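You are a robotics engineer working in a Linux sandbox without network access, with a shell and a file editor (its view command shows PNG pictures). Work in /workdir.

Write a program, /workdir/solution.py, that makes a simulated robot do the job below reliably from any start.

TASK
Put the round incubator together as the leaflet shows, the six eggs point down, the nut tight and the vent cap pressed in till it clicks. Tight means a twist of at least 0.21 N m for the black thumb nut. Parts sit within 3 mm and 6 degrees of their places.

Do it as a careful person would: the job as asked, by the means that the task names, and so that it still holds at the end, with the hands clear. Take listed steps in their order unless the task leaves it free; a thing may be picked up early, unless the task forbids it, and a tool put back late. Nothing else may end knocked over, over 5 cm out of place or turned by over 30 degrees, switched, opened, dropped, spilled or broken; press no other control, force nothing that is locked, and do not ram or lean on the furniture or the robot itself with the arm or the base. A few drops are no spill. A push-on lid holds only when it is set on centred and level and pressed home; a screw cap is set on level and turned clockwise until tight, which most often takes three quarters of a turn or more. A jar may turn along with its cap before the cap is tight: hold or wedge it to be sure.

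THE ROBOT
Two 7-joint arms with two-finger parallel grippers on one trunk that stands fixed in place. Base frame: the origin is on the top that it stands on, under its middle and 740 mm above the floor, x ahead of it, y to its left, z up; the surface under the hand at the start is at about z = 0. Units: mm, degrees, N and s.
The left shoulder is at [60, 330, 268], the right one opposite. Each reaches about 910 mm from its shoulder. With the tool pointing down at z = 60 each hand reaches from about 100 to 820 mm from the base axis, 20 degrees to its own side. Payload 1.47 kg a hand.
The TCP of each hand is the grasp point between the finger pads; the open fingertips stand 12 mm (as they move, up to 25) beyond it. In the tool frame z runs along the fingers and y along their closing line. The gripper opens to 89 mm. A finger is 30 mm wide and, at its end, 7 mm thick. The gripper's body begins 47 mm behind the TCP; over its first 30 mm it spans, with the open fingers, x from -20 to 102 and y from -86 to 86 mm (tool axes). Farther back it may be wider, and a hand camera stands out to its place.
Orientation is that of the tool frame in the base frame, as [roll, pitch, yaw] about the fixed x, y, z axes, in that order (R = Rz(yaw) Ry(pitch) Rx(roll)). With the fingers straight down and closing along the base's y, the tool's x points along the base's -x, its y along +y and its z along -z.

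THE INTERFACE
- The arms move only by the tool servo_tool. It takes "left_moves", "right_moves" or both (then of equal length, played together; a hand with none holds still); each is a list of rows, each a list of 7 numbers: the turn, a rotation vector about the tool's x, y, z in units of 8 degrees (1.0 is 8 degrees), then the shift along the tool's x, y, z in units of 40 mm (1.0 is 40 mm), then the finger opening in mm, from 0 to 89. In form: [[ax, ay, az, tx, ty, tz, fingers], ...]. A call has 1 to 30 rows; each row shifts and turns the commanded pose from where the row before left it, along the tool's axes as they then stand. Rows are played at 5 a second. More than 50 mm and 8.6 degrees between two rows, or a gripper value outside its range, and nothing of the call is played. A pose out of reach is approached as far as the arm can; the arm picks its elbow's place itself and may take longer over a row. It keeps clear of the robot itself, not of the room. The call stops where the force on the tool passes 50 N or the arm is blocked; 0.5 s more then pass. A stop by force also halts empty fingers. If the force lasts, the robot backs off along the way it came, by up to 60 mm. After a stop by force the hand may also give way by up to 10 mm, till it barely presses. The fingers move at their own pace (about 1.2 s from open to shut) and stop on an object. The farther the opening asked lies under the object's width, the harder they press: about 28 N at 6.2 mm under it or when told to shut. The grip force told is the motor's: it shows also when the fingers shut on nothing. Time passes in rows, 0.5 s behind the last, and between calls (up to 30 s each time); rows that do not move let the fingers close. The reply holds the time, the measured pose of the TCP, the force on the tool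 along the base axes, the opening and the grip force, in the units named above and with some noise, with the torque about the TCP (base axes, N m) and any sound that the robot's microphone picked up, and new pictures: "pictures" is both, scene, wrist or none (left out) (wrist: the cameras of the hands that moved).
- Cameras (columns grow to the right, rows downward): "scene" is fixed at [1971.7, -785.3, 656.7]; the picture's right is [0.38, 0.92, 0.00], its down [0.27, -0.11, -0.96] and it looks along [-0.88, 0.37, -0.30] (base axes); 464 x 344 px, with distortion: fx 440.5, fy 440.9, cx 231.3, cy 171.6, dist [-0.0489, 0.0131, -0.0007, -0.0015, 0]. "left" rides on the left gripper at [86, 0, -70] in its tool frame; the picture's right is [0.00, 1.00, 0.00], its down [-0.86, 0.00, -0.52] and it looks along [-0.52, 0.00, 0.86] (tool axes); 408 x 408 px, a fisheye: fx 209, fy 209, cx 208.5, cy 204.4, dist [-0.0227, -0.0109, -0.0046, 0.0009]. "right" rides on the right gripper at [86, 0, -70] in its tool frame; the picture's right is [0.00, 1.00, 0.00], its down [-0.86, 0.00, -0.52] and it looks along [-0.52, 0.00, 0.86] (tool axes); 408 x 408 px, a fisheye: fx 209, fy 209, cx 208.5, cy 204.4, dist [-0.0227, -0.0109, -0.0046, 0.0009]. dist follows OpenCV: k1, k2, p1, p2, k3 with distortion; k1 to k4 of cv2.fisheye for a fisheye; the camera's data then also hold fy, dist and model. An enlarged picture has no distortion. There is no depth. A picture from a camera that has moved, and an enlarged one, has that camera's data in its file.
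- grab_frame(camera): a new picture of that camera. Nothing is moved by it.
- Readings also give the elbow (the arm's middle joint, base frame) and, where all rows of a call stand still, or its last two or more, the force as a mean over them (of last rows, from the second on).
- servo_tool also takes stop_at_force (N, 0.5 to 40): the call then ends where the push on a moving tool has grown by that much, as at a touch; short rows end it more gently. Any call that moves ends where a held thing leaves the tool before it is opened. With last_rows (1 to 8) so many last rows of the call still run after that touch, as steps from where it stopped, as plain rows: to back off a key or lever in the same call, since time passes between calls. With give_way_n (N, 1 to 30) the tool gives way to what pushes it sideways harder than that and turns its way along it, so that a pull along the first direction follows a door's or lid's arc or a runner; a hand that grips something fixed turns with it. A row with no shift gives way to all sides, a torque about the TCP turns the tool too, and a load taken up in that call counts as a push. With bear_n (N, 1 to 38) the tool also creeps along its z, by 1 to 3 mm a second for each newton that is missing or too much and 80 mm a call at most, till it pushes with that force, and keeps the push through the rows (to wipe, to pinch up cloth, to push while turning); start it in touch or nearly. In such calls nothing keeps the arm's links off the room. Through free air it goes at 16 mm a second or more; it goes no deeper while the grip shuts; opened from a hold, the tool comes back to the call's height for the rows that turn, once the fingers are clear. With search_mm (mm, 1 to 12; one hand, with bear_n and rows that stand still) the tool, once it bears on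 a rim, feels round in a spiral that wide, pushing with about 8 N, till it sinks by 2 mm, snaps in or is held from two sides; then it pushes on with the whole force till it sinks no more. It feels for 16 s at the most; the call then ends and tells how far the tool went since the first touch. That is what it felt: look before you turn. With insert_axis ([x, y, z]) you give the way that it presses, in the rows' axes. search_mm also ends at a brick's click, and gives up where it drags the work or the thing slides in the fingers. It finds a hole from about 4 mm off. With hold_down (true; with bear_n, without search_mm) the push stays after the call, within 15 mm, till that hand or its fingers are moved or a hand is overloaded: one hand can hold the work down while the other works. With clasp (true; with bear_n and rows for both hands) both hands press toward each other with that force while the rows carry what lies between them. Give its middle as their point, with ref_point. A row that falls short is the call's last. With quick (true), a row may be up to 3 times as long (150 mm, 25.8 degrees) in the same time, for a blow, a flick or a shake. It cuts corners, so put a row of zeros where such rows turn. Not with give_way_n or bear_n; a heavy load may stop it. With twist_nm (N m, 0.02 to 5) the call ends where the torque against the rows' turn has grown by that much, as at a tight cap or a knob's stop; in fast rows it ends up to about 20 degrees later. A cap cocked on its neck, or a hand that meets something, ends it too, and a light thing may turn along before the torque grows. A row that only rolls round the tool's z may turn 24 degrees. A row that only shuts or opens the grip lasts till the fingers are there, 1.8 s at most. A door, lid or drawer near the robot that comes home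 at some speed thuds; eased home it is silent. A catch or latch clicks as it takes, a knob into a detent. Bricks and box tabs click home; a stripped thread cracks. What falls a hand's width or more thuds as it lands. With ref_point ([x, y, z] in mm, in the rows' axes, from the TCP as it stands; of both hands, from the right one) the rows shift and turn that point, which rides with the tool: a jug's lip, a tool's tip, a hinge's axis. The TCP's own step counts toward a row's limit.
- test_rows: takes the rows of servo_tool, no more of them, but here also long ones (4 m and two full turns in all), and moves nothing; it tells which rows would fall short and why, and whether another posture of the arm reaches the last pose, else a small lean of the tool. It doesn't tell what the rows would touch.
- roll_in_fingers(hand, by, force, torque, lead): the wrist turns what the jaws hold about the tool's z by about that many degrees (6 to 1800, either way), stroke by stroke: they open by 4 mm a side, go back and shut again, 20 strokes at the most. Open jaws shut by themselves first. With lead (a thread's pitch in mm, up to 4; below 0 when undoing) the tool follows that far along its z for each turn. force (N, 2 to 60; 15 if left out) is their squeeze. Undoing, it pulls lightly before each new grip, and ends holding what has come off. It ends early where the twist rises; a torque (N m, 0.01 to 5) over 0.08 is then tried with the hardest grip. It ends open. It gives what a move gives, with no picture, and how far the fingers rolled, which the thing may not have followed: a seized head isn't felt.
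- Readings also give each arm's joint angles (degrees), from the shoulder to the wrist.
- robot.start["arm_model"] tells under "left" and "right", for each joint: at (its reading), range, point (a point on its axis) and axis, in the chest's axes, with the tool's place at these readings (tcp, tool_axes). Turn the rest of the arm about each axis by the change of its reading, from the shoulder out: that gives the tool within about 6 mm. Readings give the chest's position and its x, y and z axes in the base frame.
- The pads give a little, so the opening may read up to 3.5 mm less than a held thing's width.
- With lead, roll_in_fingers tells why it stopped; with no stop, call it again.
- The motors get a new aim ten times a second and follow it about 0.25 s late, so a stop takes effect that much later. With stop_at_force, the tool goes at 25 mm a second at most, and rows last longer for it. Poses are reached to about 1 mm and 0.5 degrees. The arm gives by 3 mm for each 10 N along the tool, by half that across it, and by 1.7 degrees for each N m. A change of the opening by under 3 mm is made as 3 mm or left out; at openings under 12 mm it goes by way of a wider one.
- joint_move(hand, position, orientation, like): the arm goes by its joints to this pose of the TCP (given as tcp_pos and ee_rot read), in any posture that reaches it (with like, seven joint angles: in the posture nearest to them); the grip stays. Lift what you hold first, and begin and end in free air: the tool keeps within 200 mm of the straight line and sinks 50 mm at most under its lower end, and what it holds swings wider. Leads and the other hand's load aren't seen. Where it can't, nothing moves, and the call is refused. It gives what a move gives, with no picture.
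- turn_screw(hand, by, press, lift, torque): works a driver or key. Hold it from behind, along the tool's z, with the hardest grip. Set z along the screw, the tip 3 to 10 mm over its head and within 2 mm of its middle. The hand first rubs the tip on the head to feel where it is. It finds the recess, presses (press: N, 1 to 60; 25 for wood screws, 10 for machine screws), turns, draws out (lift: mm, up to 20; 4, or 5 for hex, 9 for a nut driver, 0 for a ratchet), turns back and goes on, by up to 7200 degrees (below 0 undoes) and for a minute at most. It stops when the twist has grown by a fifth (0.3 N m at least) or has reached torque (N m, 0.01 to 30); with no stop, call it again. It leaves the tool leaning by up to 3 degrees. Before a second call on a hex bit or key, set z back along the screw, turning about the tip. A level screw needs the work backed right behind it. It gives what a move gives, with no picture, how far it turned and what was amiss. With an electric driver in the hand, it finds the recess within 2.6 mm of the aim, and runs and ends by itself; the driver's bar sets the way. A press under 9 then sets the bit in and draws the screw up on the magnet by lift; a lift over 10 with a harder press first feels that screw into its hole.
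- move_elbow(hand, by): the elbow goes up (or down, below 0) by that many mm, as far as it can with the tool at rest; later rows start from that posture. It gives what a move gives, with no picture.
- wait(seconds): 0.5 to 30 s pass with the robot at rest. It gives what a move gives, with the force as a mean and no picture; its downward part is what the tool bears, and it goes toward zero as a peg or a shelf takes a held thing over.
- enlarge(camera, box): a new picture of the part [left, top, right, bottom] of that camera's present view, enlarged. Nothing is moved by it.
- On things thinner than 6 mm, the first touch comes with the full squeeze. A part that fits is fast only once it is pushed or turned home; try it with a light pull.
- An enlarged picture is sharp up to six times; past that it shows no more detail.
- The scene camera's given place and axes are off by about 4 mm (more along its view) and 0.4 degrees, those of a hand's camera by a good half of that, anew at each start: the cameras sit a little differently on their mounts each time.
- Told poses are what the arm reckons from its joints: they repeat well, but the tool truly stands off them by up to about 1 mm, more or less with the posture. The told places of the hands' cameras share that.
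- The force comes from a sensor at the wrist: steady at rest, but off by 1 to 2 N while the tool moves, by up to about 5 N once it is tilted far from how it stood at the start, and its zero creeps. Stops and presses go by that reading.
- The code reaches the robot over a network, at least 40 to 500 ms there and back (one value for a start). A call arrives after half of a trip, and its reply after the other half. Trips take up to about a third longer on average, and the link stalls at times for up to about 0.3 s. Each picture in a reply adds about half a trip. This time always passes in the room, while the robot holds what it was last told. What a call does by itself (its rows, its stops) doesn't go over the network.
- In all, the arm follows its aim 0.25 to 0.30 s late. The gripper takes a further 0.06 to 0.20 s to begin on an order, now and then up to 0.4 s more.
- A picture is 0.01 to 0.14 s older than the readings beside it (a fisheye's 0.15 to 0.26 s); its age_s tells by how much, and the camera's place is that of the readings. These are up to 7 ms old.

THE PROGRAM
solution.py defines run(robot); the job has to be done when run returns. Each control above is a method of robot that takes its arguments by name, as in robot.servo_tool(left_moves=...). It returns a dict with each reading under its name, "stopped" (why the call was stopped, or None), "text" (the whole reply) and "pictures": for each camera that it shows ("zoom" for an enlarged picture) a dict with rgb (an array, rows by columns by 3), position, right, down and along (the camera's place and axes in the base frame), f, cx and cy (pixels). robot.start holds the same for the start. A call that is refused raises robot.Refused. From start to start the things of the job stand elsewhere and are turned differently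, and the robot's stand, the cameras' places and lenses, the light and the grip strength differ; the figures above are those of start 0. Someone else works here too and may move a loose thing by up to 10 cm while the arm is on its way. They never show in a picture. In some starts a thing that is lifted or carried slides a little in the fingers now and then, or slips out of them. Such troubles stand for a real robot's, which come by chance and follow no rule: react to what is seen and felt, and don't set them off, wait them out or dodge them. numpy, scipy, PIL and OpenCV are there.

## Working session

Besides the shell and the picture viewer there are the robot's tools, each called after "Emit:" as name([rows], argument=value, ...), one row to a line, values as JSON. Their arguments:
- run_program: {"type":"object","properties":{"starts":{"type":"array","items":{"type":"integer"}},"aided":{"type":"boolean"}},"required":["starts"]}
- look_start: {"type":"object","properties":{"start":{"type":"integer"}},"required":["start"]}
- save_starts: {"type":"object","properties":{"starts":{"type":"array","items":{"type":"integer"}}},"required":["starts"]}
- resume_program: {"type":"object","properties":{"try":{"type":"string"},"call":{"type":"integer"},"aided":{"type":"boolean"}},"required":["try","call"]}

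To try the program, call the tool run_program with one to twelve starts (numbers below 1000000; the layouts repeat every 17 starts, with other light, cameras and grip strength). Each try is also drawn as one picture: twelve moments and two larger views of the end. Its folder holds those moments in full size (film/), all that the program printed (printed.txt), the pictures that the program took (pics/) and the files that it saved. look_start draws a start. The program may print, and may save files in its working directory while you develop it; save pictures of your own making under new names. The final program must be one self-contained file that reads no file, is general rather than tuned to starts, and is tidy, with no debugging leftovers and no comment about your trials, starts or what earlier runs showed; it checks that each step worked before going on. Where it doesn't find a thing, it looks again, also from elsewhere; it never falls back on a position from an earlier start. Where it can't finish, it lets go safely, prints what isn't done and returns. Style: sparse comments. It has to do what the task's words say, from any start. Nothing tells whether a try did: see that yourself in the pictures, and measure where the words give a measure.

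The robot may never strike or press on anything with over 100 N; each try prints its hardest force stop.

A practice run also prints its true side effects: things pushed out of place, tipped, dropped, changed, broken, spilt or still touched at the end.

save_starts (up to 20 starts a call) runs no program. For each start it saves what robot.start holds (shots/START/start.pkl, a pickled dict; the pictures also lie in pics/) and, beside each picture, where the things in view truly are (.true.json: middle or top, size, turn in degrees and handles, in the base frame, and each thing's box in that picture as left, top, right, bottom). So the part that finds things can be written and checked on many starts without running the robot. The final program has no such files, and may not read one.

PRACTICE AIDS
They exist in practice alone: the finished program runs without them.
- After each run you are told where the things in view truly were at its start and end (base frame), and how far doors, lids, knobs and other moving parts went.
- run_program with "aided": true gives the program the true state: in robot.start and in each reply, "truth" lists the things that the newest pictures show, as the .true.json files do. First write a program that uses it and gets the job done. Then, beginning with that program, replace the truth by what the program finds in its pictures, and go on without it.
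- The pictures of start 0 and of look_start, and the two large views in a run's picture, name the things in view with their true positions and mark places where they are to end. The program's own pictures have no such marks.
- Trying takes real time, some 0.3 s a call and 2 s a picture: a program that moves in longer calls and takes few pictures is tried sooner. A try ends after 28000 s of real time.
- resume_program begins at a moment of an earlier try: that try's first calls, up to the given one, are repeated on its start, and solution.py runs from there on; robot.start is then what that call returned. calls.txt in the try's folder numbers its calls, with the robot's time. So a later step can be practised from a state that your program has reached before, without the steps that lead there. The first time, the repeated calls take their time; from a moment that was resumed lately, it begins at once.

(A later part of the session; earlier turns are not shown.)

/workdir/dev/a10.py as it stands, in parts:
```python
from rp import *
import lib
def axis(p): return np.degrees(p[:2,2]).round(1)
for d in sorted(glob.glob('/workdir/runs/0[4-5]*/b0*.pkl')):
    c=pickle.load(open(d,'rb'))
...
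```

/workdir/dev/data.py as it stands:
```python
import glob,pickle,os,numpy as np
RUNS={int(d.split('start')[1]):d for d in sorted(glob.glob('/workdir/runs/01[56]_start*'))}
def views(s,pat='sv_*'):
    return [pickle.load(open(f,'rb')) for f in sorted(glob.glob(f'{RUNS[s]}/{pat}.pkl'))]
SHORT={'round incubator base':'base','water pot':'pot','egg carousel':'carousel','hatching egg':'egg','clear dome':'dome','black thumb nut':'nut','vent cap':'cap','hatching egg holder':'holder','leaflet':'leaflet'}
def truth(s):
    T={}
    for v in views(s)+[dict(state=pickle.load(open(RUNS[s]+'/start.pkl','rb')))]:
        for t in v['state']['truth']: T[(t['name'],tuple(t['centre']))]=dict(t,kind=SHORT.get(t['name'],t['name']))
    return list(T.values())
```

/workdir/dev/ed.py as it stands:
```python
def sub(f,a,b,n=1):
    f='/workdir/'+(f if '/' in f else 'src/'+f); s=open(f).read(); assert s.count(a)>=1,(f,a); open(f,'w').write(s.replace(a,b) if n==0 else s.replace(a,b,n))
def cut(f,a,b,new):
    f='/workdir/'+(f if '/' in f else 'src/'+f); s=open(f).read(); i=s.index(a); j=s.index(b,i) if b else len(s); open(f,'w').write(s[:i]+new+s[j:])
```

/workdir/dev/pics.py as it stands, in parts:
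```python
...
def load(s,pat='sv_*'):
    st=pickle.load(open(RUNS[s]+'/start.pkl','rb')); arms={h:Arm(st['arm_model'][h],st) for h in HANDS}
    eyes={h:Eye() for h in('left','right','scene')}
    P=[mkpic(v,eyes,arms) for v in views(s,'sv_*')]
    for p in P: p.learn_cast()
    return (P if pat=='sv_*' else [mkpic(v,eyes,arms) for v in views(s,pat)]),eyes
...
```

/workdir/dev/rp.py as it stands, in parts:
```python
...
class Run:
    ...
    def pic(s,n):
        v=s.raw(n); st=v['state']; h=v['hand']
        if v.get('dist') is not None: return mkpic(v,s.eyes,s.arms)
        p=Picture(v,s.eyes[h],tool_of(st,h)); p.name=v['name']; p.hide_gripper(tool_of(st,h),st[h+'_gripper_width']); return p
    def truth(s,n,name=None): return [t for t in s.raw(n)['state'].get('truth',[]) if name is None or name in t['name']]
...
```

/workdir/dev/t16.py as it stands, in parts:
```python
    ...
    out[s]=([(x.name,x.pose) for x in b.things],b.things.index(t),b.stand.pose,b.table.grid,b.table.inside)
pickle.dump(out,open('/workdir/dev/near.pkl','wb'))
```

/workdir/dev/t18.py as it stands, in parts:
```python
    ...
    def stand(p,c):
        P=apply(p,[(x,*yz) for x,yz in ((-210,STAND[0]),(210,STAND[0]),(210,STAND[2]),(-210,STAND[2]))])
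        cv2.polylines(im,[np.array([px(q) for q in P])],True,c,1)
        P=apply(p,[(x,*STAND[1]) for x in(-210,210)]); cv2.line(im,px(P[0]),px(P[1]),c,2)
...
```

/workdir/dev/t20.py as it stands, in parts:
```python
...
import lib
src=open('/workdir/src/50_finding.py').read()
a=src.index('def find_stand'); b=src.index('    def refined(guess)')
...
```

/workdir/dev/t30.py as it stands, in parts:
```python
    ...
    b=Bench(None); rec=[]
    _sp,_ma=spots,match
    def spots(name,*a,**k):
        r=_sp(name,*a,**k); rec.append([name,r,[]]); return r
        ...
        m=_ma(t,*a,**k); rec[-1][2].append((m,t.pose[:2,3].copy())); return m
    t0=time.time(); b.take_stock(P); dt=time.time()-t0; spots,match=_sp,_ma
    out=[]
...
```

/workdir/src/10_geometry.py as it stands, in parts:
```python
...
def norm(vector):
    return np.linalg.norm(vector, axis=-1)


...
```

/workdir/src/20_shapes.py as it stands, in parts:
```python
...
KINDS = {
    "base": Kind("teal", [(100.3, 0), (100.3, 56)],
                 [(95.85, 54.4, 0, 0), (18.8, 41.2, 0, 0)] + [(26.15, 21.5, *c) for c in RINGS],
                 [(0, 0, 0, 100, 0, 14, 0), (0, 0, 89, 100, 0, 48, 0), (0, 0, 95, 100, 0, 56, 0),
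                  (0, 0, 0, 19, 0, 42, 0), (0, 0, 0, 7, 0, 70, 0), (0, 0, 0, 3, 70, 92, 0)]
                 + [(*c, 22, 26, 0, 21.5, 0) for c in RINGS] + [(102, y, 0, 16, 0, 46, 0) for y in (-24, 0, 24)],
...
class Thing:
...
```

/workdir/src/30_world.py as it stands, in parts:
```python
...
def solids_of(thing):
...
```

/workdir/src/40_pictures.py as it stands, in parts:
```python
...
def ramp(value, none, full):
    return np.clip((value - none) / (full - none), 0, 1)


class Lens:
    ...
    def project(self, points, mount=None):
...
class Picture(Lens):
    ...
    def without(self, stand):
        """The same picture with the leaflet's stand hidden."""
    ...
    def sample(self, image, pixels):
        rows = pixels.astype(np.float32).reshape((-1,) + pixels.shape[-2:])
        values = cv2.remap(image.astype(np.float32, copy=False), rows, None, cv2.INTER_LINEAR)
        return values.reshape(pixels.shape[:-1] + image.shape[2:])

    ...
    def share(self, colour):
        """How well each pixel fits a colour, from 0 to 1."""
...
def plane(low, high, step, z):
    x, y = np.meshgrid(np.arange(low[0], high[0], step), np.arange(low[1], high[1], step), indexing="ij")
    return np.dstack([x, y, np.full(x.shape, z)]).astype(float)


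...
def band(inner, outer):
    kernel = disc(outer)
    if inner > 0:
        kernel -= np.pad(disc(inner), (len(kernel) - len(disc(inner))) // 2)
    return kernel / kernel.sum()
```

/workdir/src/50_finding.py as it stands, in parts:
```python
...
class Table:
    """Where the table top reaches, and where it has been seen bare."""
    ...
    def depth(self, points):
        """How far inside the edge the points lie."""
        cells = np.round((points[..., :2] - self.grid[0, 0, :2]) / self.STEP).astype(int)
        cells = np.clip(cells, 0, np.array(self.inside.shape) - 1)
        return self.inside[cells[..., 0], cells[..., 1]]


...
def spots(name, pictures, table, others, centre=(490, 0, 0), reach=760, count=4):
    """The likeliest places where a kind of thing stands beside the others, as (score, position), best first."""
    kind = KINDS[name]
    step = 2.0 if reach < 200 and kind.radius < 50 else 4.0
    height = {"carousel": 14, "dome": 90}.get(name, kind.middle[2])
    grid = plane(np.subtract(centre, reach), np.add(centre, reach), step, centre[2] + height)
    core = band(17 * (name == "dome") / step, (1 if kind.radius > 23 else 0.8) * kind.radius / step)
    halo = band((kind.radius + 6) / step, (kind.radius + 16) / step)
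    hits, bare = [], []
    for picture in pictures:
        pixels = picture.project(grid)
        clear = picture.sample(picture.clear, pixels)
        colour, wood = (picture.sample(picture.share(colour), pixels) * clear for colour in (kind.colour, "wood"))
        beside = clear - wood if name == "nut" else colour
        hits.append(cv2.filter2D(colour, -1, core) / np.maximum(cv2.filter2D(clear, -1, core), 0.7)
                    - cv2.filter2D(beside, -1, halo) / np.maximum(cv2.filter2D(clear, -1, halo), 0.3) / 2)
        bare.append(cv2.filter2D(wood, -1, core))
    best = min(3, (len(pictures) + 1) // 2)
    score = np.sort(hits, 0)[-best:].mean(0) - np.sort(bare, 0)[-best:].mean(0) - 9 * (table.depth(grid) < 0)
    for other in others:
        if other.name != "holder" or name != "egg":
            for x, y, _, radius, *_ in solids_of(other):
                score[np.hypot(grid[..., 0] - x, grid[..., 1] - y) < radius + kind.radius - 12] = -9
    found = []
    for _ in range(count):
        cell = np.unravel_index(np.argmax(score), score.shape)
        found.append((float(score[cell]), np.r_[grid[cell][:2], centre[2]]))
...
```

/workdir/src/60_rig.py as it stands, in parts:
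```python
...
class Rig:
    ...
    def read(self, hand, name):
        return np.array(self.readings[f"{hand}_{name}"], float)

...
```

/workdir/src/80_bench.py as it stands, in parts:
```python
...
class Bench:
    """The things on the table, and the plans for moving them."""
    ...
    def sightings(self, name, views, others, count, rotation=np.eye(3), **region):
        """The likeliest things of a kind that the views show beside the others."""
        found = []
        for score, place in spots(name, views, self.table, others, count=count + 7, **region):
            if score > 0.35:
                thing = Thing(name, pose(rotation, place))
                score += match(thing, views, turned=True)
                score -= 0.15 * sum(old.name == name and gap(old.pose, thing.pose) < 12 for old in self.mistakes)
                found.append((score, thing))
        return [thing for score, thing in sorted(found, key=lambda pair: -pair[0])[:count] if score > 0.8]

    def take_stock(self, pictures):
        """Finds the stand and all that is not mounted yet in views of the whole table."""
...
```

```bash
cd /workdir/dev && grep -n SHORT data.py; cat > /tmp/q.py <<'E'
import sys; sys.path.insert(0,'/workdir/dev')
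s=open('/workdir/dev/t30.py').read()
s=s.replace("    _sp,_ma=spots,match\n","    import lib\n    _sp,_ma=lib.spots,lib.match\n").replace("t0=time.time(); b.take_stock(P); dt=time.time()-t0; spots,match=_sp,_ma","lib.spots,lib.match=spots,match; t0=time.time(); b.take_stock(P); dt=time.time()-t0; lib.spots,lib.match=_sp,_ma")
open('/workdir/dev/t30.py','w').write(s)
E
python /tmp/q.py; L=$(for d in ../runs/0{20,23,29,31,41,48,49,54,60}_*; do echo $d; done); A=$(echo "$L" | awk 'NR%2'); B=$(echo "$L" | awk 'NR%2==0'); export OMP_NUM_THREADS=1 OPENBLAS_NUM_THREADS=1; (python t30.py $A > /tmp/t30a.txt 2>&1 &) ; timeout 560 python t30.py $B > /tmp/t30b.txt 2>&1; sleep 5; cat /tmp/t30a.txt /tmp/t30b.txt | sort | sed 's/_start/ /'
```

```text
5:SHORT={'round incubator base':'base','water pot':'pot','egg carousel':'carousel','hatching egg':'egg','clear dome':'dome','black thumb nut':'nut','vent cap':'cap','hatching egg holder':'holder','leaflet':'leaflet'}
9:        for t in v['state']['truth']: T[(t['name'],tuple(t['centre']))]=dict(t,kind=SHORT.get(t['name'],t['name']))
020 0 14s bas 1 0.83+0.47 | car 1 0.71+0.55 | dom 1 0.92+0.72 | pot 3 1.00+0.48 | cap 1 0.97+0.54 | egg 6 1.00+0.46 | nut 1 0.85+0.59
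020 12 14s bas 1 0.85+0.46 | car 1 0.80+0.49 | dom 1 0.92+0.60 | pot 3 0.96+0.42 | cap 1 0.98+0.58 | egg 6 0.94+0.34 | nut 1 0.73+0.57
020 2 14s bas 1 0.85+0.48 | car 1 0.91+0.48 | dom 1 0.90+0.51 | pot 3 0.94+0.36 | cap 1 0.96+0.42 | egg 6 0.96+0.49 / 0.46+0.29 | nut 1 0.61+0.50
020 3 13s bas 1 0.84+0.50 | car 1 0.79+0.58 | dom 1 0.91+0.53 | pot 3 0.95+0.43 | cap 1 0.99+0.52 | egg 6 0.99+0.48 | nut 1 0.83+0.63 / 0.37+0.33
020 4 20s bas 1 0.84+0.52 | car 1 0.86+0.54 | dom 1 0.92+0.49 | pot 3 0.98+0.47 | cap 1 0.99+0.52 | egg 6 0.98+0.52 | nut 1 0.70+0.54
020 8 18s bas 1 0.85+0.53 | car 1 0.88+0.52 | dom 1 0.85+0.40 | pot 3 0.97+0.45 | cap 1 0.94+0.52 | egg 6 0.97+0.57 | nut 1 0.60+0.49
023 0 16s bas 1 0.83+0.46 | car 1 0.71+0.55 | dom 1 0.91+0.72 | pot 3 0.99+0.49 | cap 1 0.97+0.53 | egg 6 1.00+0.50 | nut 1 0.84+0.60
023 5 14s bas 1 0.86+0.52 | car 1 0.94+0.55 | dom 1 0.93+0.51 | pot 3 0.99+0.45 | cap 1 0.99+0.47 | egg 6 0.99+0.55 | nut 1 0.68+0.49
023 7 18s bas 1 0.87+0.39 | car 1 0.59+0.43 | dom 1 0.91+0.45 | pot 3 0.96+0.38 | cap 1 0.97+0.38 | egg 6 0.93+0.42 | nut 1 0.71+0.42 / 0.52+0.26
023 9 13s bas 1 0.78+0.49 | car 1 0.90+0.69 | dom 1 0.89+0.61 | pot 3 0.98+0.49 | cap 1 0.99+0.60 | egg 6 0.97+0.74 | nut 1 0.73+0.74
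029 0 14s bas 1 0.83+0.48 | car 1 0.71+0.54 | dom 1 0.92+0.72 | pot 3 1.00+0.50 | cap 1 0.97+0.52 | egg 6 1.00+0.52 | nut 1 0.83+0.58
029 2 15s bas 1 0.85+0.48 | car 1 0.91+0.47 | dom 1 0.90+0.53 | pot 3 0.94+0.36 | cap 1 0.95+0.41 | egg 6 1.00+0.41 / 0.45+0.34 | nut 1 0.60+0.50
029 7 16s bas 1 0.87+0.40 | car 1 0.58+0.44 | dom 1 0.91+0.46 | pot 3 0.96+0.37 | cap 1 0.97+0.41 | egg 6 0.93+0.40 / 0.42+0.28 | nut 1 0.72+0.45 / 0.53+0.26
029 9 15s bas 1 0.78+0.49 | car 1 0.90+0.69 | dom 1 0.88+0.60 | pot 3 0.96+0.48 | cap 1 0.99+0.59 | egg 6 0.97+0.73 | nut 1 0.66+0.73
031 10 15s bas 1 0.83+0.50 | car 1 0.93+0.53 | dom 1 0.87+0.46 | pot 3 0.98+0.44 | cap 1 0.97+0.56 | egg 6 1.00+0.53 | nut 1 0.70+0.60
031 11 15s bas 1 0.85+0.47 | car 1 0.89+0.48 | dom 1 0.89+0.50 | pot 3 0.97+0.42 | cap 1 0.96+0.47 | egg 6 1.00+0.58 | nut 1 0.79+0.56
031 12 15s bas 1 0.85+0.47 | car 1 0.80+0.49 | dom 1 0.92+0.60 | pot 3 0.96+0.43 | cap 1 0.98+0.58 | egg 6 0.94+0.34 | nut 1 0.73+0.59 / 0.41+0.33
031 13 15s bas 1 0.88+0.58 | car 1 0.91+0.61 | dom 1 0.86+0.71 | pot 3 0.97+0.47 | cap 1 0.95+0.55 | egg 6 0.96+0.51 | nut 1 0.81+0.69
031 14 13s bas 1 0.83+0.50 | car 1 0.85+0.56 | dom 1 0.87+0.52 | pot 3 1.00+0.38 | cap 1 0.97+0.50 | egg 6 0.98+0.52 | nut 1 0.73+0.66
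031 15 16s bas 1 0.81+0.58 | car 1 0.90+0.67 | dom 1 0.91+0.65 | pot 3 0.98+0.42 | cap 1 0.98+0.67 | egg 6 1.00+0.71 | nut 1 0.76+0.67 / 0.41+0.30
031 16 15s bas 1 0.83+0.46 | car 1 0.62+0.50 | dom 1 0.91+0.55 | pot 3 0.98+0.37 | cap 1 0.97+0.48 | egg 6 0.96+0.60 | nut 1 0.65+0.68
031 3 13s bas 1 0.84+0.50 | car 1 0.79+0.58 | dom 1 0.90+0.52 | pot 3 0.95+0.42 | cap 1 0.99+0.53 | egg 6 0.99+0.46 | nut 1 0.84+0.62
031 4 15s bas 1 0.84+0.50 | car 1 0.86+0.57 | dom 1 0.91+0.47 | pot 3 0.99+0.46 | cap 1 0.99+0.52 | egg 6 0.99+0.44 | nut 1 0.72+0.54 / 0.36+0.33
031 8 14s bas 1 0.85+0.53 | car 1 0.87+0.53 | dom 1 0.84+0.46 | pot 3 0.98+0.45 | cap 1 0.94+0.49 | egg 6 0.98+0.59 | nut 1 0.62+0.48
041 12 15s bas 1 0.86+0.46 | car 1 0.80+0.50 | dom 1 0.92+0.58 | pot 3 0.96+0.42 | cap 1 0.98+0.57 | egg 6 0.94+0.35 | nut 1 0.74+0.57 / 0.38+0.34
041 14 16s bas 1 0.84+0.50 | car 1 0.85+0.58 | dom 1 0.87+0.53 | pot 3 1.00+0.37 | cap 1 0.98+0.46 | egg 6 0.98+0.52 | nut 1 0.74+0.65
041 15 13s bas 1 0.81+0.58 | car 1 0.90+0.67 | dom 1 0.91+0.70 | pot 3 0.99+0.44 | cap 1 0.98+0.68 | egg 6 1.00+0.69 | nut 1 0.72+0.67 / 0.41+0.31
041 16 13s bas 1 0.83+0.49 | car 1 0.62+0.49 | dom 1 0.90+0.52 | pot 3 0.98+0.34 | cap 1 0.97+0.47 | egg 6 0.96+0.61 | nut 1 0.62+0.67
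041 3 14s bas 1 0.84+0.49 | car 1 0.80+0.58 | dom 1 0.90+0.51 | pot 3 0.95+0.42 | cap 1 0.99+0.51 | egg 6 0.99+0.47 | nut 1 0.82+0.63 / 0.36+0.36
041 5 13s bas 1 0.86+0.55 | car 1 0.94+0.55 | dom 1 0.92+0.51 | pot 3 0.99+0.47 | cap 1 0.99+0.52 | egg 6 1.00+0.47 | nut 1 0.71+0.52
041 8 15s bas 1 0.85+0.52 | car 1 0.87+0.53 | dom 1 0.84+0.45 | pot 3 0.96+0.44 | cap 1 0.95+0.47 | egg 6 0.97+0.56 | nut 1 0.61+0.46
048 1 15s bas 1 0.85+0.64 | car 1 0.96+0.66 | dom 1 0.90+0.63 | pot 3 1.00+0.46 | cap 1 0.99+0.65 | egg 6 0.99+0.36 | nut 1 0.82+0.71
048 12 15s bas 1 0.85+0.46 | car 1 0.80+0.50 | dom 1 0.93+0.60 | pot 3 0.96+0.43 | cap 1 0.98+0.57 | egg 6 0.94+0.36 | nut 1 0.73+0.58
048 15 15s bas 1 0.78+0.57 | car 1 0.90+0.68 | dom 1 0.91+0.67 | pot 3 0.99+0.45 | cap 1 0.98+0.67 | egg 6 1.00+0.69 | nut 1 0.76+0.67 / 0.41+0.32
048 6 15s bas 1 0.84+0.48 | car 1 0.81+0.54 | dom 1 0.92+0.44 | pot 2!! 0.98+0.48 | cap 1 0.96+0.50 | egg 6 1.00+0.53 | nut 1 0.56+0.43 / 0.45+0.25
049 12 14s bas 1 0.85+0.47 | car 1 0.81+0.50 | dom 1 0.92+0.56 | pot 3 0.97+0.44 | cap 1 0.98+0.56 | egg 6 0.94+0.35 | nut 1 0.74+0.59 / 0.36+0.27
049 170 15s bas 1 0.85+0.44 | car 1 0.75+0.56 | dom 1 0.86+0.43 | pot 3 0.99+0.43 | cap 1 0.98+0.54 | egg 6 1.00+0.48 | nut 1 0.73+0.72 / 0.37+0.34
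049 171 15s bas 1 0.87+0.51 | car 1 0.92+0.49 | dom 1 0.81+0.62 | pot 3 0.99+0.35 | cap 1 0.97+0.46 | egg 6 0.99+0.31 | nut 1 0.55+0.45
049 172 13s bas 1 0.85+0.46 | car 1 0.92+0.55 | dom 1 0.90+0.54 | pot 3 0.99+0.45 | cap 1 0.98+0.53 | egg 6 0.96+0.55 | nut 1 0.64+0.63
049 173 14s bas 1 0.83+0.47 | car 1 0.72+0.53 | dom 1 0.90+0.51 | pot 3 0.99+0.41 | cap 1 0.99+0.57 | egg 6 0.96+0.53 | nut 1 0.80+0.62 / 0.41+0.33
049 174 13s bas 1 0.87+0.53 | car 1 0.84+0.59 | dom 1 0.87+0.48 | pot 3 0.99+0.44 | cap 1 1.00+0.71 | egg 6 0.98+0.67 | nut 1 0.72+0.62 / 0.38+0.21
049 175 14s bas 1 0.87+0.53 | car 1 0.95+0.62 | dom 1 0.88+0.52 | pot 3 1.00+0.42 | cap 1 0.99+0.48 | egg 6 0.98+0.49 | nut 1 0.75+0.61
049 176 16s bas 1 0.86+0.46 | car 1 0.59+0.44 | dom 1 0.88+0.52 | pot 2!! 0.99+0.37 | cap 1 0.98+0.41 | egg 6 0.99+0.45 | nut 1 0.66+0.62 / 0.61+0.30
049 177 15s bas 1 0.85+0.49 | car 1 0.65+0.58 | dom 1 0.90+0.45 | pot 3 0.97+0.44 | cap 1 0.98+0.64 | egg 6 0.98+0.41 | nut 1 0.66+0.65
049 178 14s bas 1 0.88+0.43 | car 1 0.67+0.56 | dom 1 0.85+0.41 | pot 3 0.94+0.47 | cap 1 0.97+0.48 | egg 6 0.95+0.62 | nut 1 0.39+0.46
049 179 15s bas 1 0.75+0.50 | car 1 0.90+0.55 | dom 1 0.81+0.41 | pot 3 0.97+0.43 | cap 1 0.97+0.48 | egg 6 0.97+0.57 | nut 1 0.59+0.51
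049 182 14s bas 1 0.85+0.55 | car 1 0.90+0.62 | dom 1 0.92+0.67 | pot 3 0.97+0.46 | cap 1 0.98+0.67 | egg 6 0.99+0.41 | nut 1 0.66+0.61
054 170 13s bas 1 0.84+0.42 | car 1 0.75+0.57 | dom 1 0.87+0.45 | pot 3 0.99+0.41 | cap 1 0.98+0.53 | egg 6 1.00+0.51 | nut 1 0.72+0.71
054 171 16s bas 1 0.87+0.49 | car 1 0.92+0.49 | dom 1 0.81+0.61 | pot 3 0.99+0.34 | cap 1 0.97+0.48 | egg 6 0.98+0.31 | nut 1 0.55+0.48
054 172 14s bas 1 0.85+0.48 | car 1 0.92+0.55 | dom 1 0.91+0.56 | pot 3 0.99+0.44 | cap 1 0.98+0.57 | egg 6 0.98+0.55 | nut 1 0.62+0.61
054 173 14s bas 1 0.83+0.46 | car 1 0.71+0.53 | dom 1 0.90+0.48 | pot 3 0.96+0.42 | cap 1 0.99+0.57 | egg 6 0.97+0.52 | nut 1 0.83+0.62
054 174 19s bas 1 0.86+0.53 | car 1 0.84+0.59 | dom 1 0.86+0.50 | pot 3 1.00+0.41 | cap 1 1.00+0.71 | egg 6 1.00+0.61 | nut 1 0.72+0.62 / 0.38+0.32
060 194 14s bas 1 0.83+0.51 | car 1 0.84+0.61 | dom 1 0.90+0.53 | pot 3 1.00+0.46 | cap 1 0.97+0.71 | egg 6 0.99+0.49 | nut 1 0.76+0.73
060 195 14s bas 1 0.88+0.44 | car 1 0.65+0.61 | dom 1 0.87+0.56 | pot 3 0.93+0.40 | cap 1 0.97+0.56 | egg 6 0.92+0.50 | nut 1 0.56+0.75
060 198 13s bas 1 0.84+0.47 | car 1 0.88+0.52 | dom 1 0.94+0.51 | pot 3 0.98+0.43 | cap 1 0.98+0.63 | egg 6 1.00+0.55 | nut 1 0.78+0.59
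```

```bash
cd /workdir/dev && cat > t31.py <<'E'
# cache survey state, for nut scoring experiments
from rp import *
import os,lib
for d in sys.argv[1:]:
    d=os.path.basename(d.rstrip('/')); R=Run(d)
    P=[R.pic(n) for n in R.nums[:12]]
    for e in R.eyes.values(): e.mount=np.zeros(6)
    TR=[t for n in R.nums[:12] for t in R.truth(n,'nut')]
    b=Bench(None); b.take_stock(P)
    pickle.dump(dict(things=[(t.name,t.pose) for t in b.things],stand=b.stand and b.stand.pose,nut=TR[-1]['centre']),open(f'/tmp/sv_{d}.pkl','wb'))
E
export OMP_NUM_THREADS=1 OPENBLAS_NUM_THREADS=1
L=$(ls -d ../runs/029_* ../runs/031_* ../runs/041_start5 ../runs/048_start1 ../runs/048_start6 ../runs/049_start1?? ../runs/060_*); A=$(echo "$L" | awk 'NR%2'); B=$(echo "$L" | awk 'NR%2==0'); (python t31.py $A > /tmp/t30a.txt 2>&1 &) ; timeout 560 python t31.py $B; sleep 15; cat /tmp/t30a.txt; ls /tmp/sv_*.pkl | wc -l
cat > t32.py <<'E'
from rp import *
import os
def maps(pictures,table,others):
    kind=KINDS['nut']; step=4.; grid=plane(np.subtract((490,0,0),760),np.add((490,0,0),760),step,9)
    halo=band((kind.radius+6)/step,(kind.radius+16)/step); out={}
    S=[]
    for p in pictures:
        px=p.project(grid); clear=p.sample(p.clear,px); S.append((clear,p.sample(p.share('black'),px)*clear,p.sample(p.share('wood'),px)*clear,p.sample(p.light,px)))
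    off=9*(table.depth(grid)<0)
    for o in others:
        for x,y,_,r,*_ in solids_of(o): off[np.hypot(grid[...,0]-x,grid[...,1]-y)<r+kind.radius-12]=9
    f=lambda a,k:cv2.filter2D(a,-1,k)
    for cr in(.8,.55):
        core=band(0,cr*kind.radius/step)
        hits=[f(c,core)/np.maximum(f(cl,core),.7)-f(cl-w,halo)/np.maximum(f(cl,halo),.3)/2 for cl,c,w,l in S]
        bare=[f(w,core) for cl,c,w,l in S]
        H=np.sort(hits,0)[-3:].mean(0); B=np.sort(bare,0)[-3:].mean(0)
        out[f'{cr}']=H-B-off; out[f'{cr}sq']=H-B*B-off; out[f'{cr}rp']=H-ramp(B,.25,1)-off
    return grid,out
res={}
for f in sorted(glob.glob('/tmp/sv_*.pkl')):
    d=f[8:-4]; c=pickle.load(open(f,'rb')); R=Run(d)
    for e in R.eyes.values(): e.mount=np.zeros(6)
    P=[R.pic(n) for n in R.nums[:12]]; T=Table(P); st=None if c['stand'] is None else Thing('stand',c['stand'])
    grid,out=maps([p.without(st) for p in P],T,[Thing(*t) for t in c['things'] if t[0]!='nut'])
    dist=norm(grid[...,:2]-c['nut'][:2]); s=d
    for k,m in out.items(): a,b=m[dist<12].max(),m[dist>30].max(); res.setdefault(k,[]).append((a,b)); s+=f' | {k} {a:.2f} {b:.2f}'
    print(s,flush=True)
for k,v in res.items(): v=np.array(v); print(k,'min true',v[:,0].min().round(2),'max false',v[:,1].max().round(2),'min gap',(v[:,0]-v[:,1]).min().round(2),'mean gap',(v[:,0]-v[:,1]).mean().round(2))
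E
python t32.py
```

```text
33
029_start0 | 0.8 0.83 0.28 | 0.8sq 0.87 0.37 | 0.8rp 0.88 0.38 | 0.55 0.91 0.48 | 0.55sq 0.92 0.51 | 0.55rp 0.92 0.55
029_start2 | 0.8 0.60 0.29 | 0.8sq 0.80 0.35 | 0.8rp 0.84 0.37 | 0.55 0.85 0.41 | 0.55sq 0.96 0.47 | 0.55rp 0.98 0.48
029_start7 | 0.8 0.72 0.53 | 0.8sq 0.85 0.61 | 0.8rp 0.88 0.63 | 0.55 0.93 0.57 | 0.55sq 0.97 0.64 | 0.55rp 0.97 0.69
029_start9 | 0.8 0.66 0.22 | 0.8sq 0.86 0.29 | 0.8rp 0.90 0.34 | 0.55 0.87 0.36 | 0.55sq 0.98 0.43 | 0.55rp 1.00 0.46
031_start10 | 0.8 0.70 0.31 | 0.8sq 0.84 0.31 | 0.8rp 0.87 0.31 | 0.55 0.95 0.33 | 0.55sq 0.99 0.38 | 0.55rp 0.99 0.44
031_start11 | 0.8 0.79 0.32 | 0.8sq 0.91 0.33 | 0.8rp 0.94 0.34 | 0.55 0.96 0.41 | 0.55sq 0.99 0.42 | 0.55rp 1.00 0.43
031_start12 | 0.8 0.73 0.41 | 0.8sq 0.85 0.48 | 0.8rp 0.87 0.49 | 0.55 0.90 0.49 | 0.55sq 0.94 0.54 | 0.55rp 0.95 0.56
031_start13 | 0.8 0.81 0.31 | 0.8sq 0.92 0.31 | 0.8rp 0.94 0.36 | 0.55 0.97 0.33 | 0.55sq 1.00 0.44 | 0.55rp 1.00 0.48
031_start14 | 0.8 0.73 0.31 | 0.8sq 0.86 0.33 | 0.8rp 0.89 0.33 | 0.55 0.98 0.37 | 0.55sq 1.00 0.37 | 0.55rp 1.00 0.37
031_start15 | 0.8 0.76 0.41 | 0.8sq 0.90 0.45 | 0.8rp 0.93 0.45 | 0.55 0.96 0.55 | 0.55sq 0.99 0.55 | 0.55rp 0.99 0.56
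031_start16 | 0.8 0.65 0.23 | 0.8sq 0.82 0.23 | 0.8rp 0.87 0.26 | 0.55 0.91 0.29 | 0.55sq 0.97 0.35 | 0.55rp 0.99 0.40
031_start3 | 0.8 0.84 0.32 | 0.8sq 0.94 0.34 | 0.8rp 0.96 0.35 | 0.55 0.99 0.41 | 0.55sq 1.00 0.43 | 0.55rp 1.00 0.43
031_start4 | 0.8 0.72 0.36 | 0.8sq 0.88 0.36 | 0.8rp 0.92 0.37 | 0.55 0.94 0.46 | 0.55sq 0.99 0.48 | 0.55rp 1.00 0.49
031_start8 | 0.8 0.62 0.20 | 0.8sq 0.84 0.36 | 0.8rp 0.85 0.40 | 0.55 0.83 0.36 | 0.55sq 0.97 0.51 | 0.55rp 1.00 0.55
041_start5 | 0.8 0.71 0.16 | 0.8sq 0.85 0.22 | 0.8rp 0.88 0.26 | 0.55 0.95 0.22 | 0.55sq 0.98 0.32 | 0.55rp 0.99 0.38
048_start1 | 0.8 0.82 0.33 | 0.8sq 0.94 0.35 | 0.8rp 0.96 0.35 | 0.55 0.97 0.42 | 0.55sq 1.00 0.42 | 0.55rp 1.00 0.42
048_start6 | 0.8 0.56 0.45 | 0.8sq 0.77 0.45 | 0.8rp 0.78 0.45 | 0.55 0.78 0.46 | 0.55sq 0.94 0.46 | 0.55rp 0.98 0.46
049_start170 | 0.8 0.73 0.37 | 0.8sq 0.89 0.45 | 0.8rp 0.93 0.46 | 0.55 0.89 0.56 | 0.55sq 0.96 0.58 | 0.55rp 0.96 0.58
049_start171 | 0.8 0.55 0.22 | 0.8sq 0.77 0.34 | 0.8rp 0.78 0.39 | 0.55 0.81 0.30 | 0.55sq 0.94 0.53 | 0.55rp 0.98 0.53
049_start172 | 0.8 0.64 0.25 | 0.8sq 0.84 0.28 | 0.8rp 0.89 0.29 | 0.55 0.89 0.34 | 0.55sq 0.98 0.36 | 0.55rp 1.00 0.37
049_start173 | 0.8 0.80 0.41 | 0.8sq 0.90 0.42 | 0.8rp 0.91 0.42 | 0.55 0.99 0.46 | 0.55sq 1.00 0.46 | 0.55rp 1.00 0.47
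049_start174 | 0.8 0.72 0.38 | 0.8sq 0.88 0.38 | 0.8rp 0.92 0.38 | 0.55 0.95 0.39 | 0.55sq 1.00 0.39 | 0.55rp 1.00 0.39
049_start175 | 0.8 0.75 0.26 | 0.8sq 0.88 0.26 | 0.8rp 0.90 0.28 | 0.55 0.97 0.32 | 0.55sq 0.99 0.35 | 0.55rp 0.99 0.39
049_start176 | 0.8 0.66 0.61 | 0.8sq 0.83 0.64 | 0.8rp 0.88 0.65 | 0.55 0.88 0.65 | 0.55sq 0.96 0.66 | 0.55rp 0.97 0.66
049_start177 | 0.8 0.66 0.17 | 0.8sq 0.85 0.25 | 0.8rp 0.91 0.32 | 0.55 0.92 0.26 | 0.55sq 0.98 0.35 | 0.55rp 0.99 0.39
049_start178 | 0.8 0.39 0.16 | 0.8sq 0.64 0.31 | 0.8rp 0.57 0.32 | 0.55 0.63 0.27 | 0.55sq 0.85 0.43 | 0.55rp 0.86 0.37
049_start179 | 0.8 0.59 0.19 | 0.8sq 0.81 0.27 | 0.8rp 0.83 0.34 | 0.55 0.87 0.29 | 0.55sq 0.96 0.40 | 0.55rp 0.99 0.43
049_start182 | 0.8 0.66 0.27 | 0.8sq 0.85 0.28 | 0.8rp 0.91 0.33 | 0.55 0.91 0.41 | 0.55sq 0.99 0.44 | 0.55rp 0.99 0.50
060_start194 | 0.8 0.76 0.31 | 0.8sq 0.92 0.31 | 0.8rp 0.96 0.31 | 0.55 0.93 0.33 | 0.55sq 0.99 0.34 | 0.55rp 1.00 0.34
060_start195 | 0.8 0.56 0.29 | 0.8sq 0.78 0.39 | 0.8rp 0.79 0.41 | 0.55 0.85 0.34 | 0.55sq 0.97 0.44 | 0.55rp 0.99 0.47
060_start196 | 0.8 0.54 0.20 | 0.8sq 0.75 0.33 | 0.8rp 0.78 0.36 | 0.55 0.82 0.37 | 0.55sq 0.94 0.49 | 0.55rp 0.96 0.55
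060_start198 | 0.8 0.78 0.34 | 0.8sq 0.92 0.41 | 0.8rp 0.95 0.44 | 0.55 0.94 0.48 | 0.55sq 0.99 0.53 | 0.55rp 0.99 0.54
060_start199 | 0.8 0.70 0.27 | 0.8sq 0.88 0.27 | 0.8rp 0.93 0.32 | 0.55 0.93 0.37 | 0.55sq 0.99 0.40 | 0.55rp 0.99 0.43
0.8 min true 0.39 max false 0.61 min gap 0.05 mean gap 0.38
0.8sq min true 0.64 max false 0.64 min gap 0.19 mean gap 0.5
0.8rp min true 0.57 max false 0.65 min gap 0.24 mean gap 0.5
0.55 min true 0.63 max false 0.65 min gap 0.23 mean gap 0.51
0.55sq min true 0.85 max false 0.66 min gap 0.3 mean gap 0.52
0.55rp min true 0.86 max false 0.69 min gap 0.28 mean gap 0.51
```

```bash
cd /workdir && python - <<'E'
import sys; sys.path.insert(0,'dev')
from ed import *
sub('src/50_finding.py','''    core = band(17 * (name == "dome") / step, (1 if kind.radius > 23 else 0.8) * kind.radius / step)
''','''    core = band(17 * (name == "dome") / step, np.interp(kind.radius, (15, 21, 24), (0.55, 0.8, 1)) * kind.radius / step)
''')
sub('src/50_finding.py','np.sort(bare, 0)[-best:].mean(0) - 9','np.sort(bare, 0)[-best:].mean(0) ** 2 - 9')
sub('src/80_bench.py','[:count] if score > 0.8]','[:count] if score > 0.95]')
E
cd dev; export OMP_NUM_THREADS=1 OPENBLAS_NUM_THREADS=1
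L=$(ls -d ../runs/029_* ../runs/031_* ../runs/041_start5 ../runs/048_start1 ../runs/048_start6 ../runs/049_start1?? ../runs/060_*); A=$(echo "$L" | awk 'NR%2'); B=$(echo "$L" | awk 'NR%2==0'); (python t30.py $A > /tmp/t30a.txt 2>&1 &) ; timeout 560 python t30.py $B > /tmp/t30b.txt 2>&1; sleep 20; cat /tmp/t30a.txt /tmp/t30b.txt | sort | sed 's/_start/ /'; for s in 196 198; do grep -n "!!" -B2 -A3 ../runs/060_start$s/log.txt | cut -c1-250; done
```

```text
029 0 15s bas 1 0.84+0.48 | car 1 0.90+0.54 | dom 1 0.92+0.72 | pot 3 0.99+0.50 | cap 1 0.97+0.52 | egg 6 1.00+0.52 | nut 1 0.92+0.58 / 0.50+0.26
029 2 15s bas 1 0.86+0.48 | car 1 0.95+0.47 | dom 1 0.91+0.53 | pot 3 0.95+0.36 | cap 1 0.96+0.42 | egg 6 1.00+0.41 / 0.45+0.34 | nut 1 0.96+0.50 / 0.47+0.27
029 7 13s bas 1 0.87+0.40 | car 1 0.82+0.44 | dom 1 0.93+0.46 | pot 3 0.96+0.37 | cap 1 0.98+0.41 | egg 6 0.96+0.40 / 0.42+0.28 | nut 1 0.96+0.45 / 0.64+0.27
029 9 13s bas 1 0.78+0.49 | car 1 0.97+0.69 | dom 1 0.88+0.60 | pot 3 0.96+0.48 | cap 1 0.99+0.59 | egg 6 0.97+0.73 | nut 1 0.98+0.73 / 0.36+0.36
031 10 16s bas 1 0.84+0.50 | car 1 0.97+0.53 | dom 1 0.87+0.46 | pot 3 0.98+0.44 | cap 1 0.97+0.56 | egg 6 1.00+0.53 | nut 1 0.99+0.60 / 0.37+0.35
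031 11 15s bas 1 0.86+0.47 | car 1 0.96+0.48 | dom 1 0.89+0.50 | pot 3 0.97+0.42 | cap 1 0.97+0.47 | egg 6 1.00+0.58 | nut 1 0.99+0.56 / 0.42+0.32
031 12 13s bas 1 0.86+0.47 | car 1 0.94+0.49 | dom 1 0.93+0.60 | pot 3 0.96+0.43 | cap 1 0.98+0.58 | egg 6 0.96+0.34 | nut 1 0.94+0.59 / 0.54+0.34
031 13 16s bas 1 0.88+0.58 | car 1 0.96+0.61 | dom 1 0.87+0.71 | pot 3 0.97+0.47 | cap 1 0.95+0.55 | egg 6 0.96+0.51 | nut 1 1.00+0.69 / 0.38+0.40
031 14 12s bas 1 0.84+0.50 | car 1 0.95+0.56 | dom 1 0.87+0.52 | pot 3 1.00+0.38 | cap 1 0.97+0.50 | egg 6 0.98+0.52 | nut 1 1.00+0.66 / 0.36+0.30
031 15 13s bas 1 0.82+0.58 | car 1 0.97+0.67 | dom 1 0.91+0.65 | pot 3 0.98+0.42 | cap 1 0.98+0.67 | egg 6 1.00+0.71 | nut 1 0.99+0.67 / 0.55+0.30
031 16 14s bas 1 0.84+0.46 | car 1 0.84+0.50 | dom 1 0.91+0.55 | pot 3 0.99+0.37 | cap 1 0.98+0.48 | egg 6 0.96+0.60 | nut 1 0.97+0.68
031 3 14s bas 1 0.85+0.50 | car 1 0.94+0.58 | dom 1 0.91+0.52 | pot 3 0.95+0.42 | cap 1 0.99+0.53 | egg 6 0.99+0.46 | nut 1 1.00+0.62 / 0.43+0.36
031 4 13s bas 1 0.85+0.50 | car 1 0.96+0.57 | dom 1 0.92+0.47 | pot 3 0.99+0.46 | cap 1 0.99+0.53 | egg 6 0.99+0.44 | nut 1 0.99+0.54 / 0.46+0.34
031 8 14s bas 1 0.85+0.53 | car 1 0.95+0.53 | dom 1 0.84+0.46 | pot 3 0.98+0.45 | cap 1 0.95+0.49 | egg 6 0.97+0.60 | nut 1 0.97+0.48 / 0.51+0.23
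041 5 14s bas 1 0.87+0.55 | car 1 0.96+0.55 | dom 1 0.93+0.51 | pot 3 0.99+0.47 | cap 1 0.99+0.52 | egg 6 1.00+0.47 | nut 1 0.98+0.52
048 1 14s bas 1 0.85+0.64 | car 1 0.97+0.66 | dom 1 0.90+0.63 | pot 3 1.00+0.46 | cap 1 0.99+0.65 | egg 6 0.99+0.36 | nut 1 1.00+0.71 / 0.40+0.33
048 6 13s bas 1 0.86+0.48 | car 1 0.92+0.54 | dom 1 0.92+0.44 | pot 2!! 0.98+0.48 | cap 1 0.98+0.50 | egg 6 1.00+0.53 | nut 1 0.94+0.43 / 0.46+0.25
049 170 13s bas 1 0.86+0.44 | car 1 0.92+0.56 | dom 1 0.88+0.43 | pot 3 0.99+0.43 | cap 1 0.98+0.54 | egg 6 1.00+0.48 | nut 1 0.96+0.72 / 0.58+0.34
049 171 13s bas 1 0.87+0.51 | car 1 0.95+0.49 | dom 1 0.85+0.62 | pot 3 0.99+0.35 | cap 1 0.98+0.46 | egg 6 0.99+0.31 | nut 1 0.94+0.45 / 0.36+0.42
049 172 12s bas 1 0.85+0.46 | car 1 0.96+0.55 | dom 1 0.90+0.54 | pot 3 0.99+0.45 | cap 1 0.98+0.53 | egg 6 1.00+0.52 | nut 1 0.98+0.63 / 0.36+0.23
049 173 12s bas 1 0.85+0.47 | car 1 0.91+0.53 | dom 1 0.91+0.51 | pot 3 0.99+0.41 | cap 1 0.99+0.57 | egg 6 0.96+0.53 | nut 1 1.00+0.62 / 0.46+0.33
049 174 12s bas 1 0.87+0.53 | car 1 0.96+0.59 | dom 1 0.88+0.48 | pot 3 0.99+0.44 | cap 1 1.00+0.71 | egg 6 0.97+0.67 | nut 1 1.00+0.62 / 0.39+0.37
049 175 13s bas 1 0.87+0.53 | car 1 0.97+0.62 | dom 1 0.88+0.52 | pot 3 1.00+0.42 | cap 1 0.99+0.48 | egg 6 0.98+0.49 | nut 1 0.99+0.61
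049 176 13s bas 1 0.87+0.46 | car 1 0.75+0.43 | dom 1 0.90+0.52 | pot 2!! 0.99+0.37 | cap 1 0.98+0.41 | egg 6 0.99+0.45 | nut 1 0.96+0.62 / 0.66+0.30
049 177 12s bas 1 0.86+0.49 | car 1 0.87+0.58 | dom 1 0.90+0.45 | pot 3 0.97+0.44 | cap 1 0.98+0.64 | egg 6 0.98+0.41 | nut 1 0.98+0.65
049 178 12s bas 1 0.88+0.43 | car 1 0.86+0.56 | dom 1 0.85+0.41 | pot 3 0.93+0.47 | cap 1 0.98+0.48 | egg 6 0.95+0.62 | nut 1 0.85+0.46 / 0.42+0.35
049 179 12s bas 1 0.76+0.50 | car 1 0.95+0.55 | dom 1 0.81+0.41 | pot 3 0.97+0.43 | cap 1 0.98+0.48 | egg 6 0.97+0.57 | nut 1 0.96+0.51 / 0.38+0.46
049 182 13s bas 1 0.85+0.55 | car 1 0.97+0.62 | dom 1 0.92+0.67 | pot 3 0.97+0.46 | cap 1 0.98+0.67 | egg 6 0.99+0.41 | nut 1 0.99+0.61 / 0.43+0.35
060 194 13s bas 1 0.83+0.51 | car 1 0.96+0.61 | dom 1 0.90+0.53 | pot 3 0.99+0.46 | cap 1 0.97+0.71 | egg 6 0.99+0.49 | nut 1 0.99+0.73
060 195 13s bas 1 0.89+0.44 | car 1 0.85+0.61 | dom 1 0.87+0.56 | pot 3 0.92+0.40 | cap 1 0.97+0.56 | egg 6 0.92+0.50 | nut 1 0.97+0.75 / 0.36+0.32
060 196 13s bas 1 0.77+0.45 | car 1 0.96+0.49 | dom 1 0.84+0.44 | pot 3 0.98+0.42 | cap 1 0.98+0.45 | egg 6 0.98+0.48 | nut 1 0.94+0.49 / 0.36+0.41
060 198 13s bas 1 0.85+0.47 | car 1 0.97+0.52 | dom 1 0.94+0.51 | pot 3 0.98+0.43 | cap 1 0.98+0.63 | egg 6 1.00+0.55 | nut 1 0.99+0.59 / 0.52+0.29
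060 199 13s bas 1 0.87+0.57 | car 1 0.97+0.61 | dom 1 0.89+0.58 | pot 3 0.98+0.41 | cap 1 0.97+0.65 | egg 6 0.99+0.33 | nut 1 0.99+0.58 / 0.36+0.33
33- 219.4 #114 PLAN pot right [ 25.8 111.6   0. ] tilt 0.0 yaw 0.0 lean 0 heading 90 -> [ 450.6 -125.4   13.5] tilt 0.0 yaw -42.3 final
34- 228.9 #117     test right hand would fall short: row 1, 2, 3, 4, 5, 6 (row 1: the arm would meet the other arm; short by 138.0 mm and 0.0 degrees; another posture of the arm reaches the last pose)
35: 228.9 #117 !! take the right arm cannot go the planned way
36- 228.9 #117 PLAN pot right [ 25.8 111.6   0. ] tilt 0.0 yaw 0.0 lean 0 heading -225 -> [ 450.6 -125.4   13.5] tilt 0.0 yaw -87.3 final
37- 238.1 #121   examine 1 pot 0.96 [ 21.8 111.1   0. ] tilt 0.0 yaw 0.0 moved [-3.95 -0.5   0.  ]
38- 243.4 #124   measure pot [0.93 0.93] [ 21.7 111.2   0. ] tilt 0.0 yaw 0.0 moved [-0.13  0.07  0.  ]
60- 272.7 #166   measure FAILED base [0. 0.]
61- 272.7 #167   find_base False [487.9 101.4   0. ] tilt 0.0 yaw 177.8
62: 272.7 #167 !! mount the base is not where it was expected
63- 272.7 #167   ONWARD [ 420. -180.    0.] tilt 0.0 yaw -15.0 relay
64- 272.7 #168   hold [0.86] [ 0.01 -0.26  0.    0.    0.03  0.04] width 29.5
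65- 285.8 #169       truth egg carousel [420.0, -182.0, 64.0] tilt 0 yaw 166.0
--
189- 851.5 #445 PLAN egg right [ 94.4 209.1   0. ] tilt 0.0 yaw 0.0 lean 24 heading -15 -> [537.   70.2  46. ] tilt 0.0 yaw -77.4 final
190- 873.0 #449     test right hand would fall short: row 1, 2, 3 (row 1: the arm would meet the other arm; short by 141.0 mm and 0.0 degrees; another posture of the arm reaches the last pose)
191: 873.0 #449 !! take the right arm cannot go the planned way
192- 873.0 #449 PLAN egg right [ 94.4 209.1   0. ] tilt 0.0 yaw 0.0 lean 12 heading -75 -> [537.   70.2  46. ] tilt 0.0 yaw -17.4 final
193- 885.3 #451     test right hand would fall short: row 1, 2, 3, 4, 5 (row 1: the arm would meet the other arm; short by 86.0 mm and 0.0 degrees; another posture of the arm reaches the last pose)
194: 885.3 #451 !! take the right arm cannot go the planned way
195- 885.3 #451 PLAN egg right [ 94.4 209.1   0. ] tilt 0.0 yaw 0.0 lean 24 heading -120 -> [537.   70.2  46. ] tilt 0.0 yaw -92.4 final
196- 898.9 #455   examine 1 egg 0.86 [ 93.1 206.8   0. ] tilt 0.0 yaw 0.0 moved [-1.28 -2.23  0.  ]
197- 903.4 #458   measure egg [0.81 0.81] [ 93.3 207.2  -0. ] tilt 0.0 yaw 0.0 moved [ 0.17  0.35 -0.  ]
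--
226- 987.0 #503     servo_tool {'stop_at_force': 5} stopped: stopped in row 11 (left hand): the arm was blocked (forearm on something outside) heard: None
227- 987.0 #504   measure cap [0.92 0.92] [867.   24.3   0. ] tilt 0.0 yaw 0.0 moved [ 0.35 -0.06  0.  ]
228: 987.0 #504 !! take the fingers did not get around the cap
229- 987.0 #504 PLAN cap left [867.   24.3   0. ] tilt 0.0 yaw 0.0 lean 45 heading 0 -> [680. 180.   0.] tilt 0.0 yaw -15.0 relay
230- 998.5 #510   examine 1 cap 0.95 [866.9  23.7   0. ] tilt 0.0 yaw 0.0 moved [-0.07 -0.64 -0.  ]
231-1003.2 #513   measure cap [0.97 0.97] [867.1  23.3  -0. ] tilt 0.0 yaw 0.0 moved [ 0.14 -0.34 -0.  ]
```

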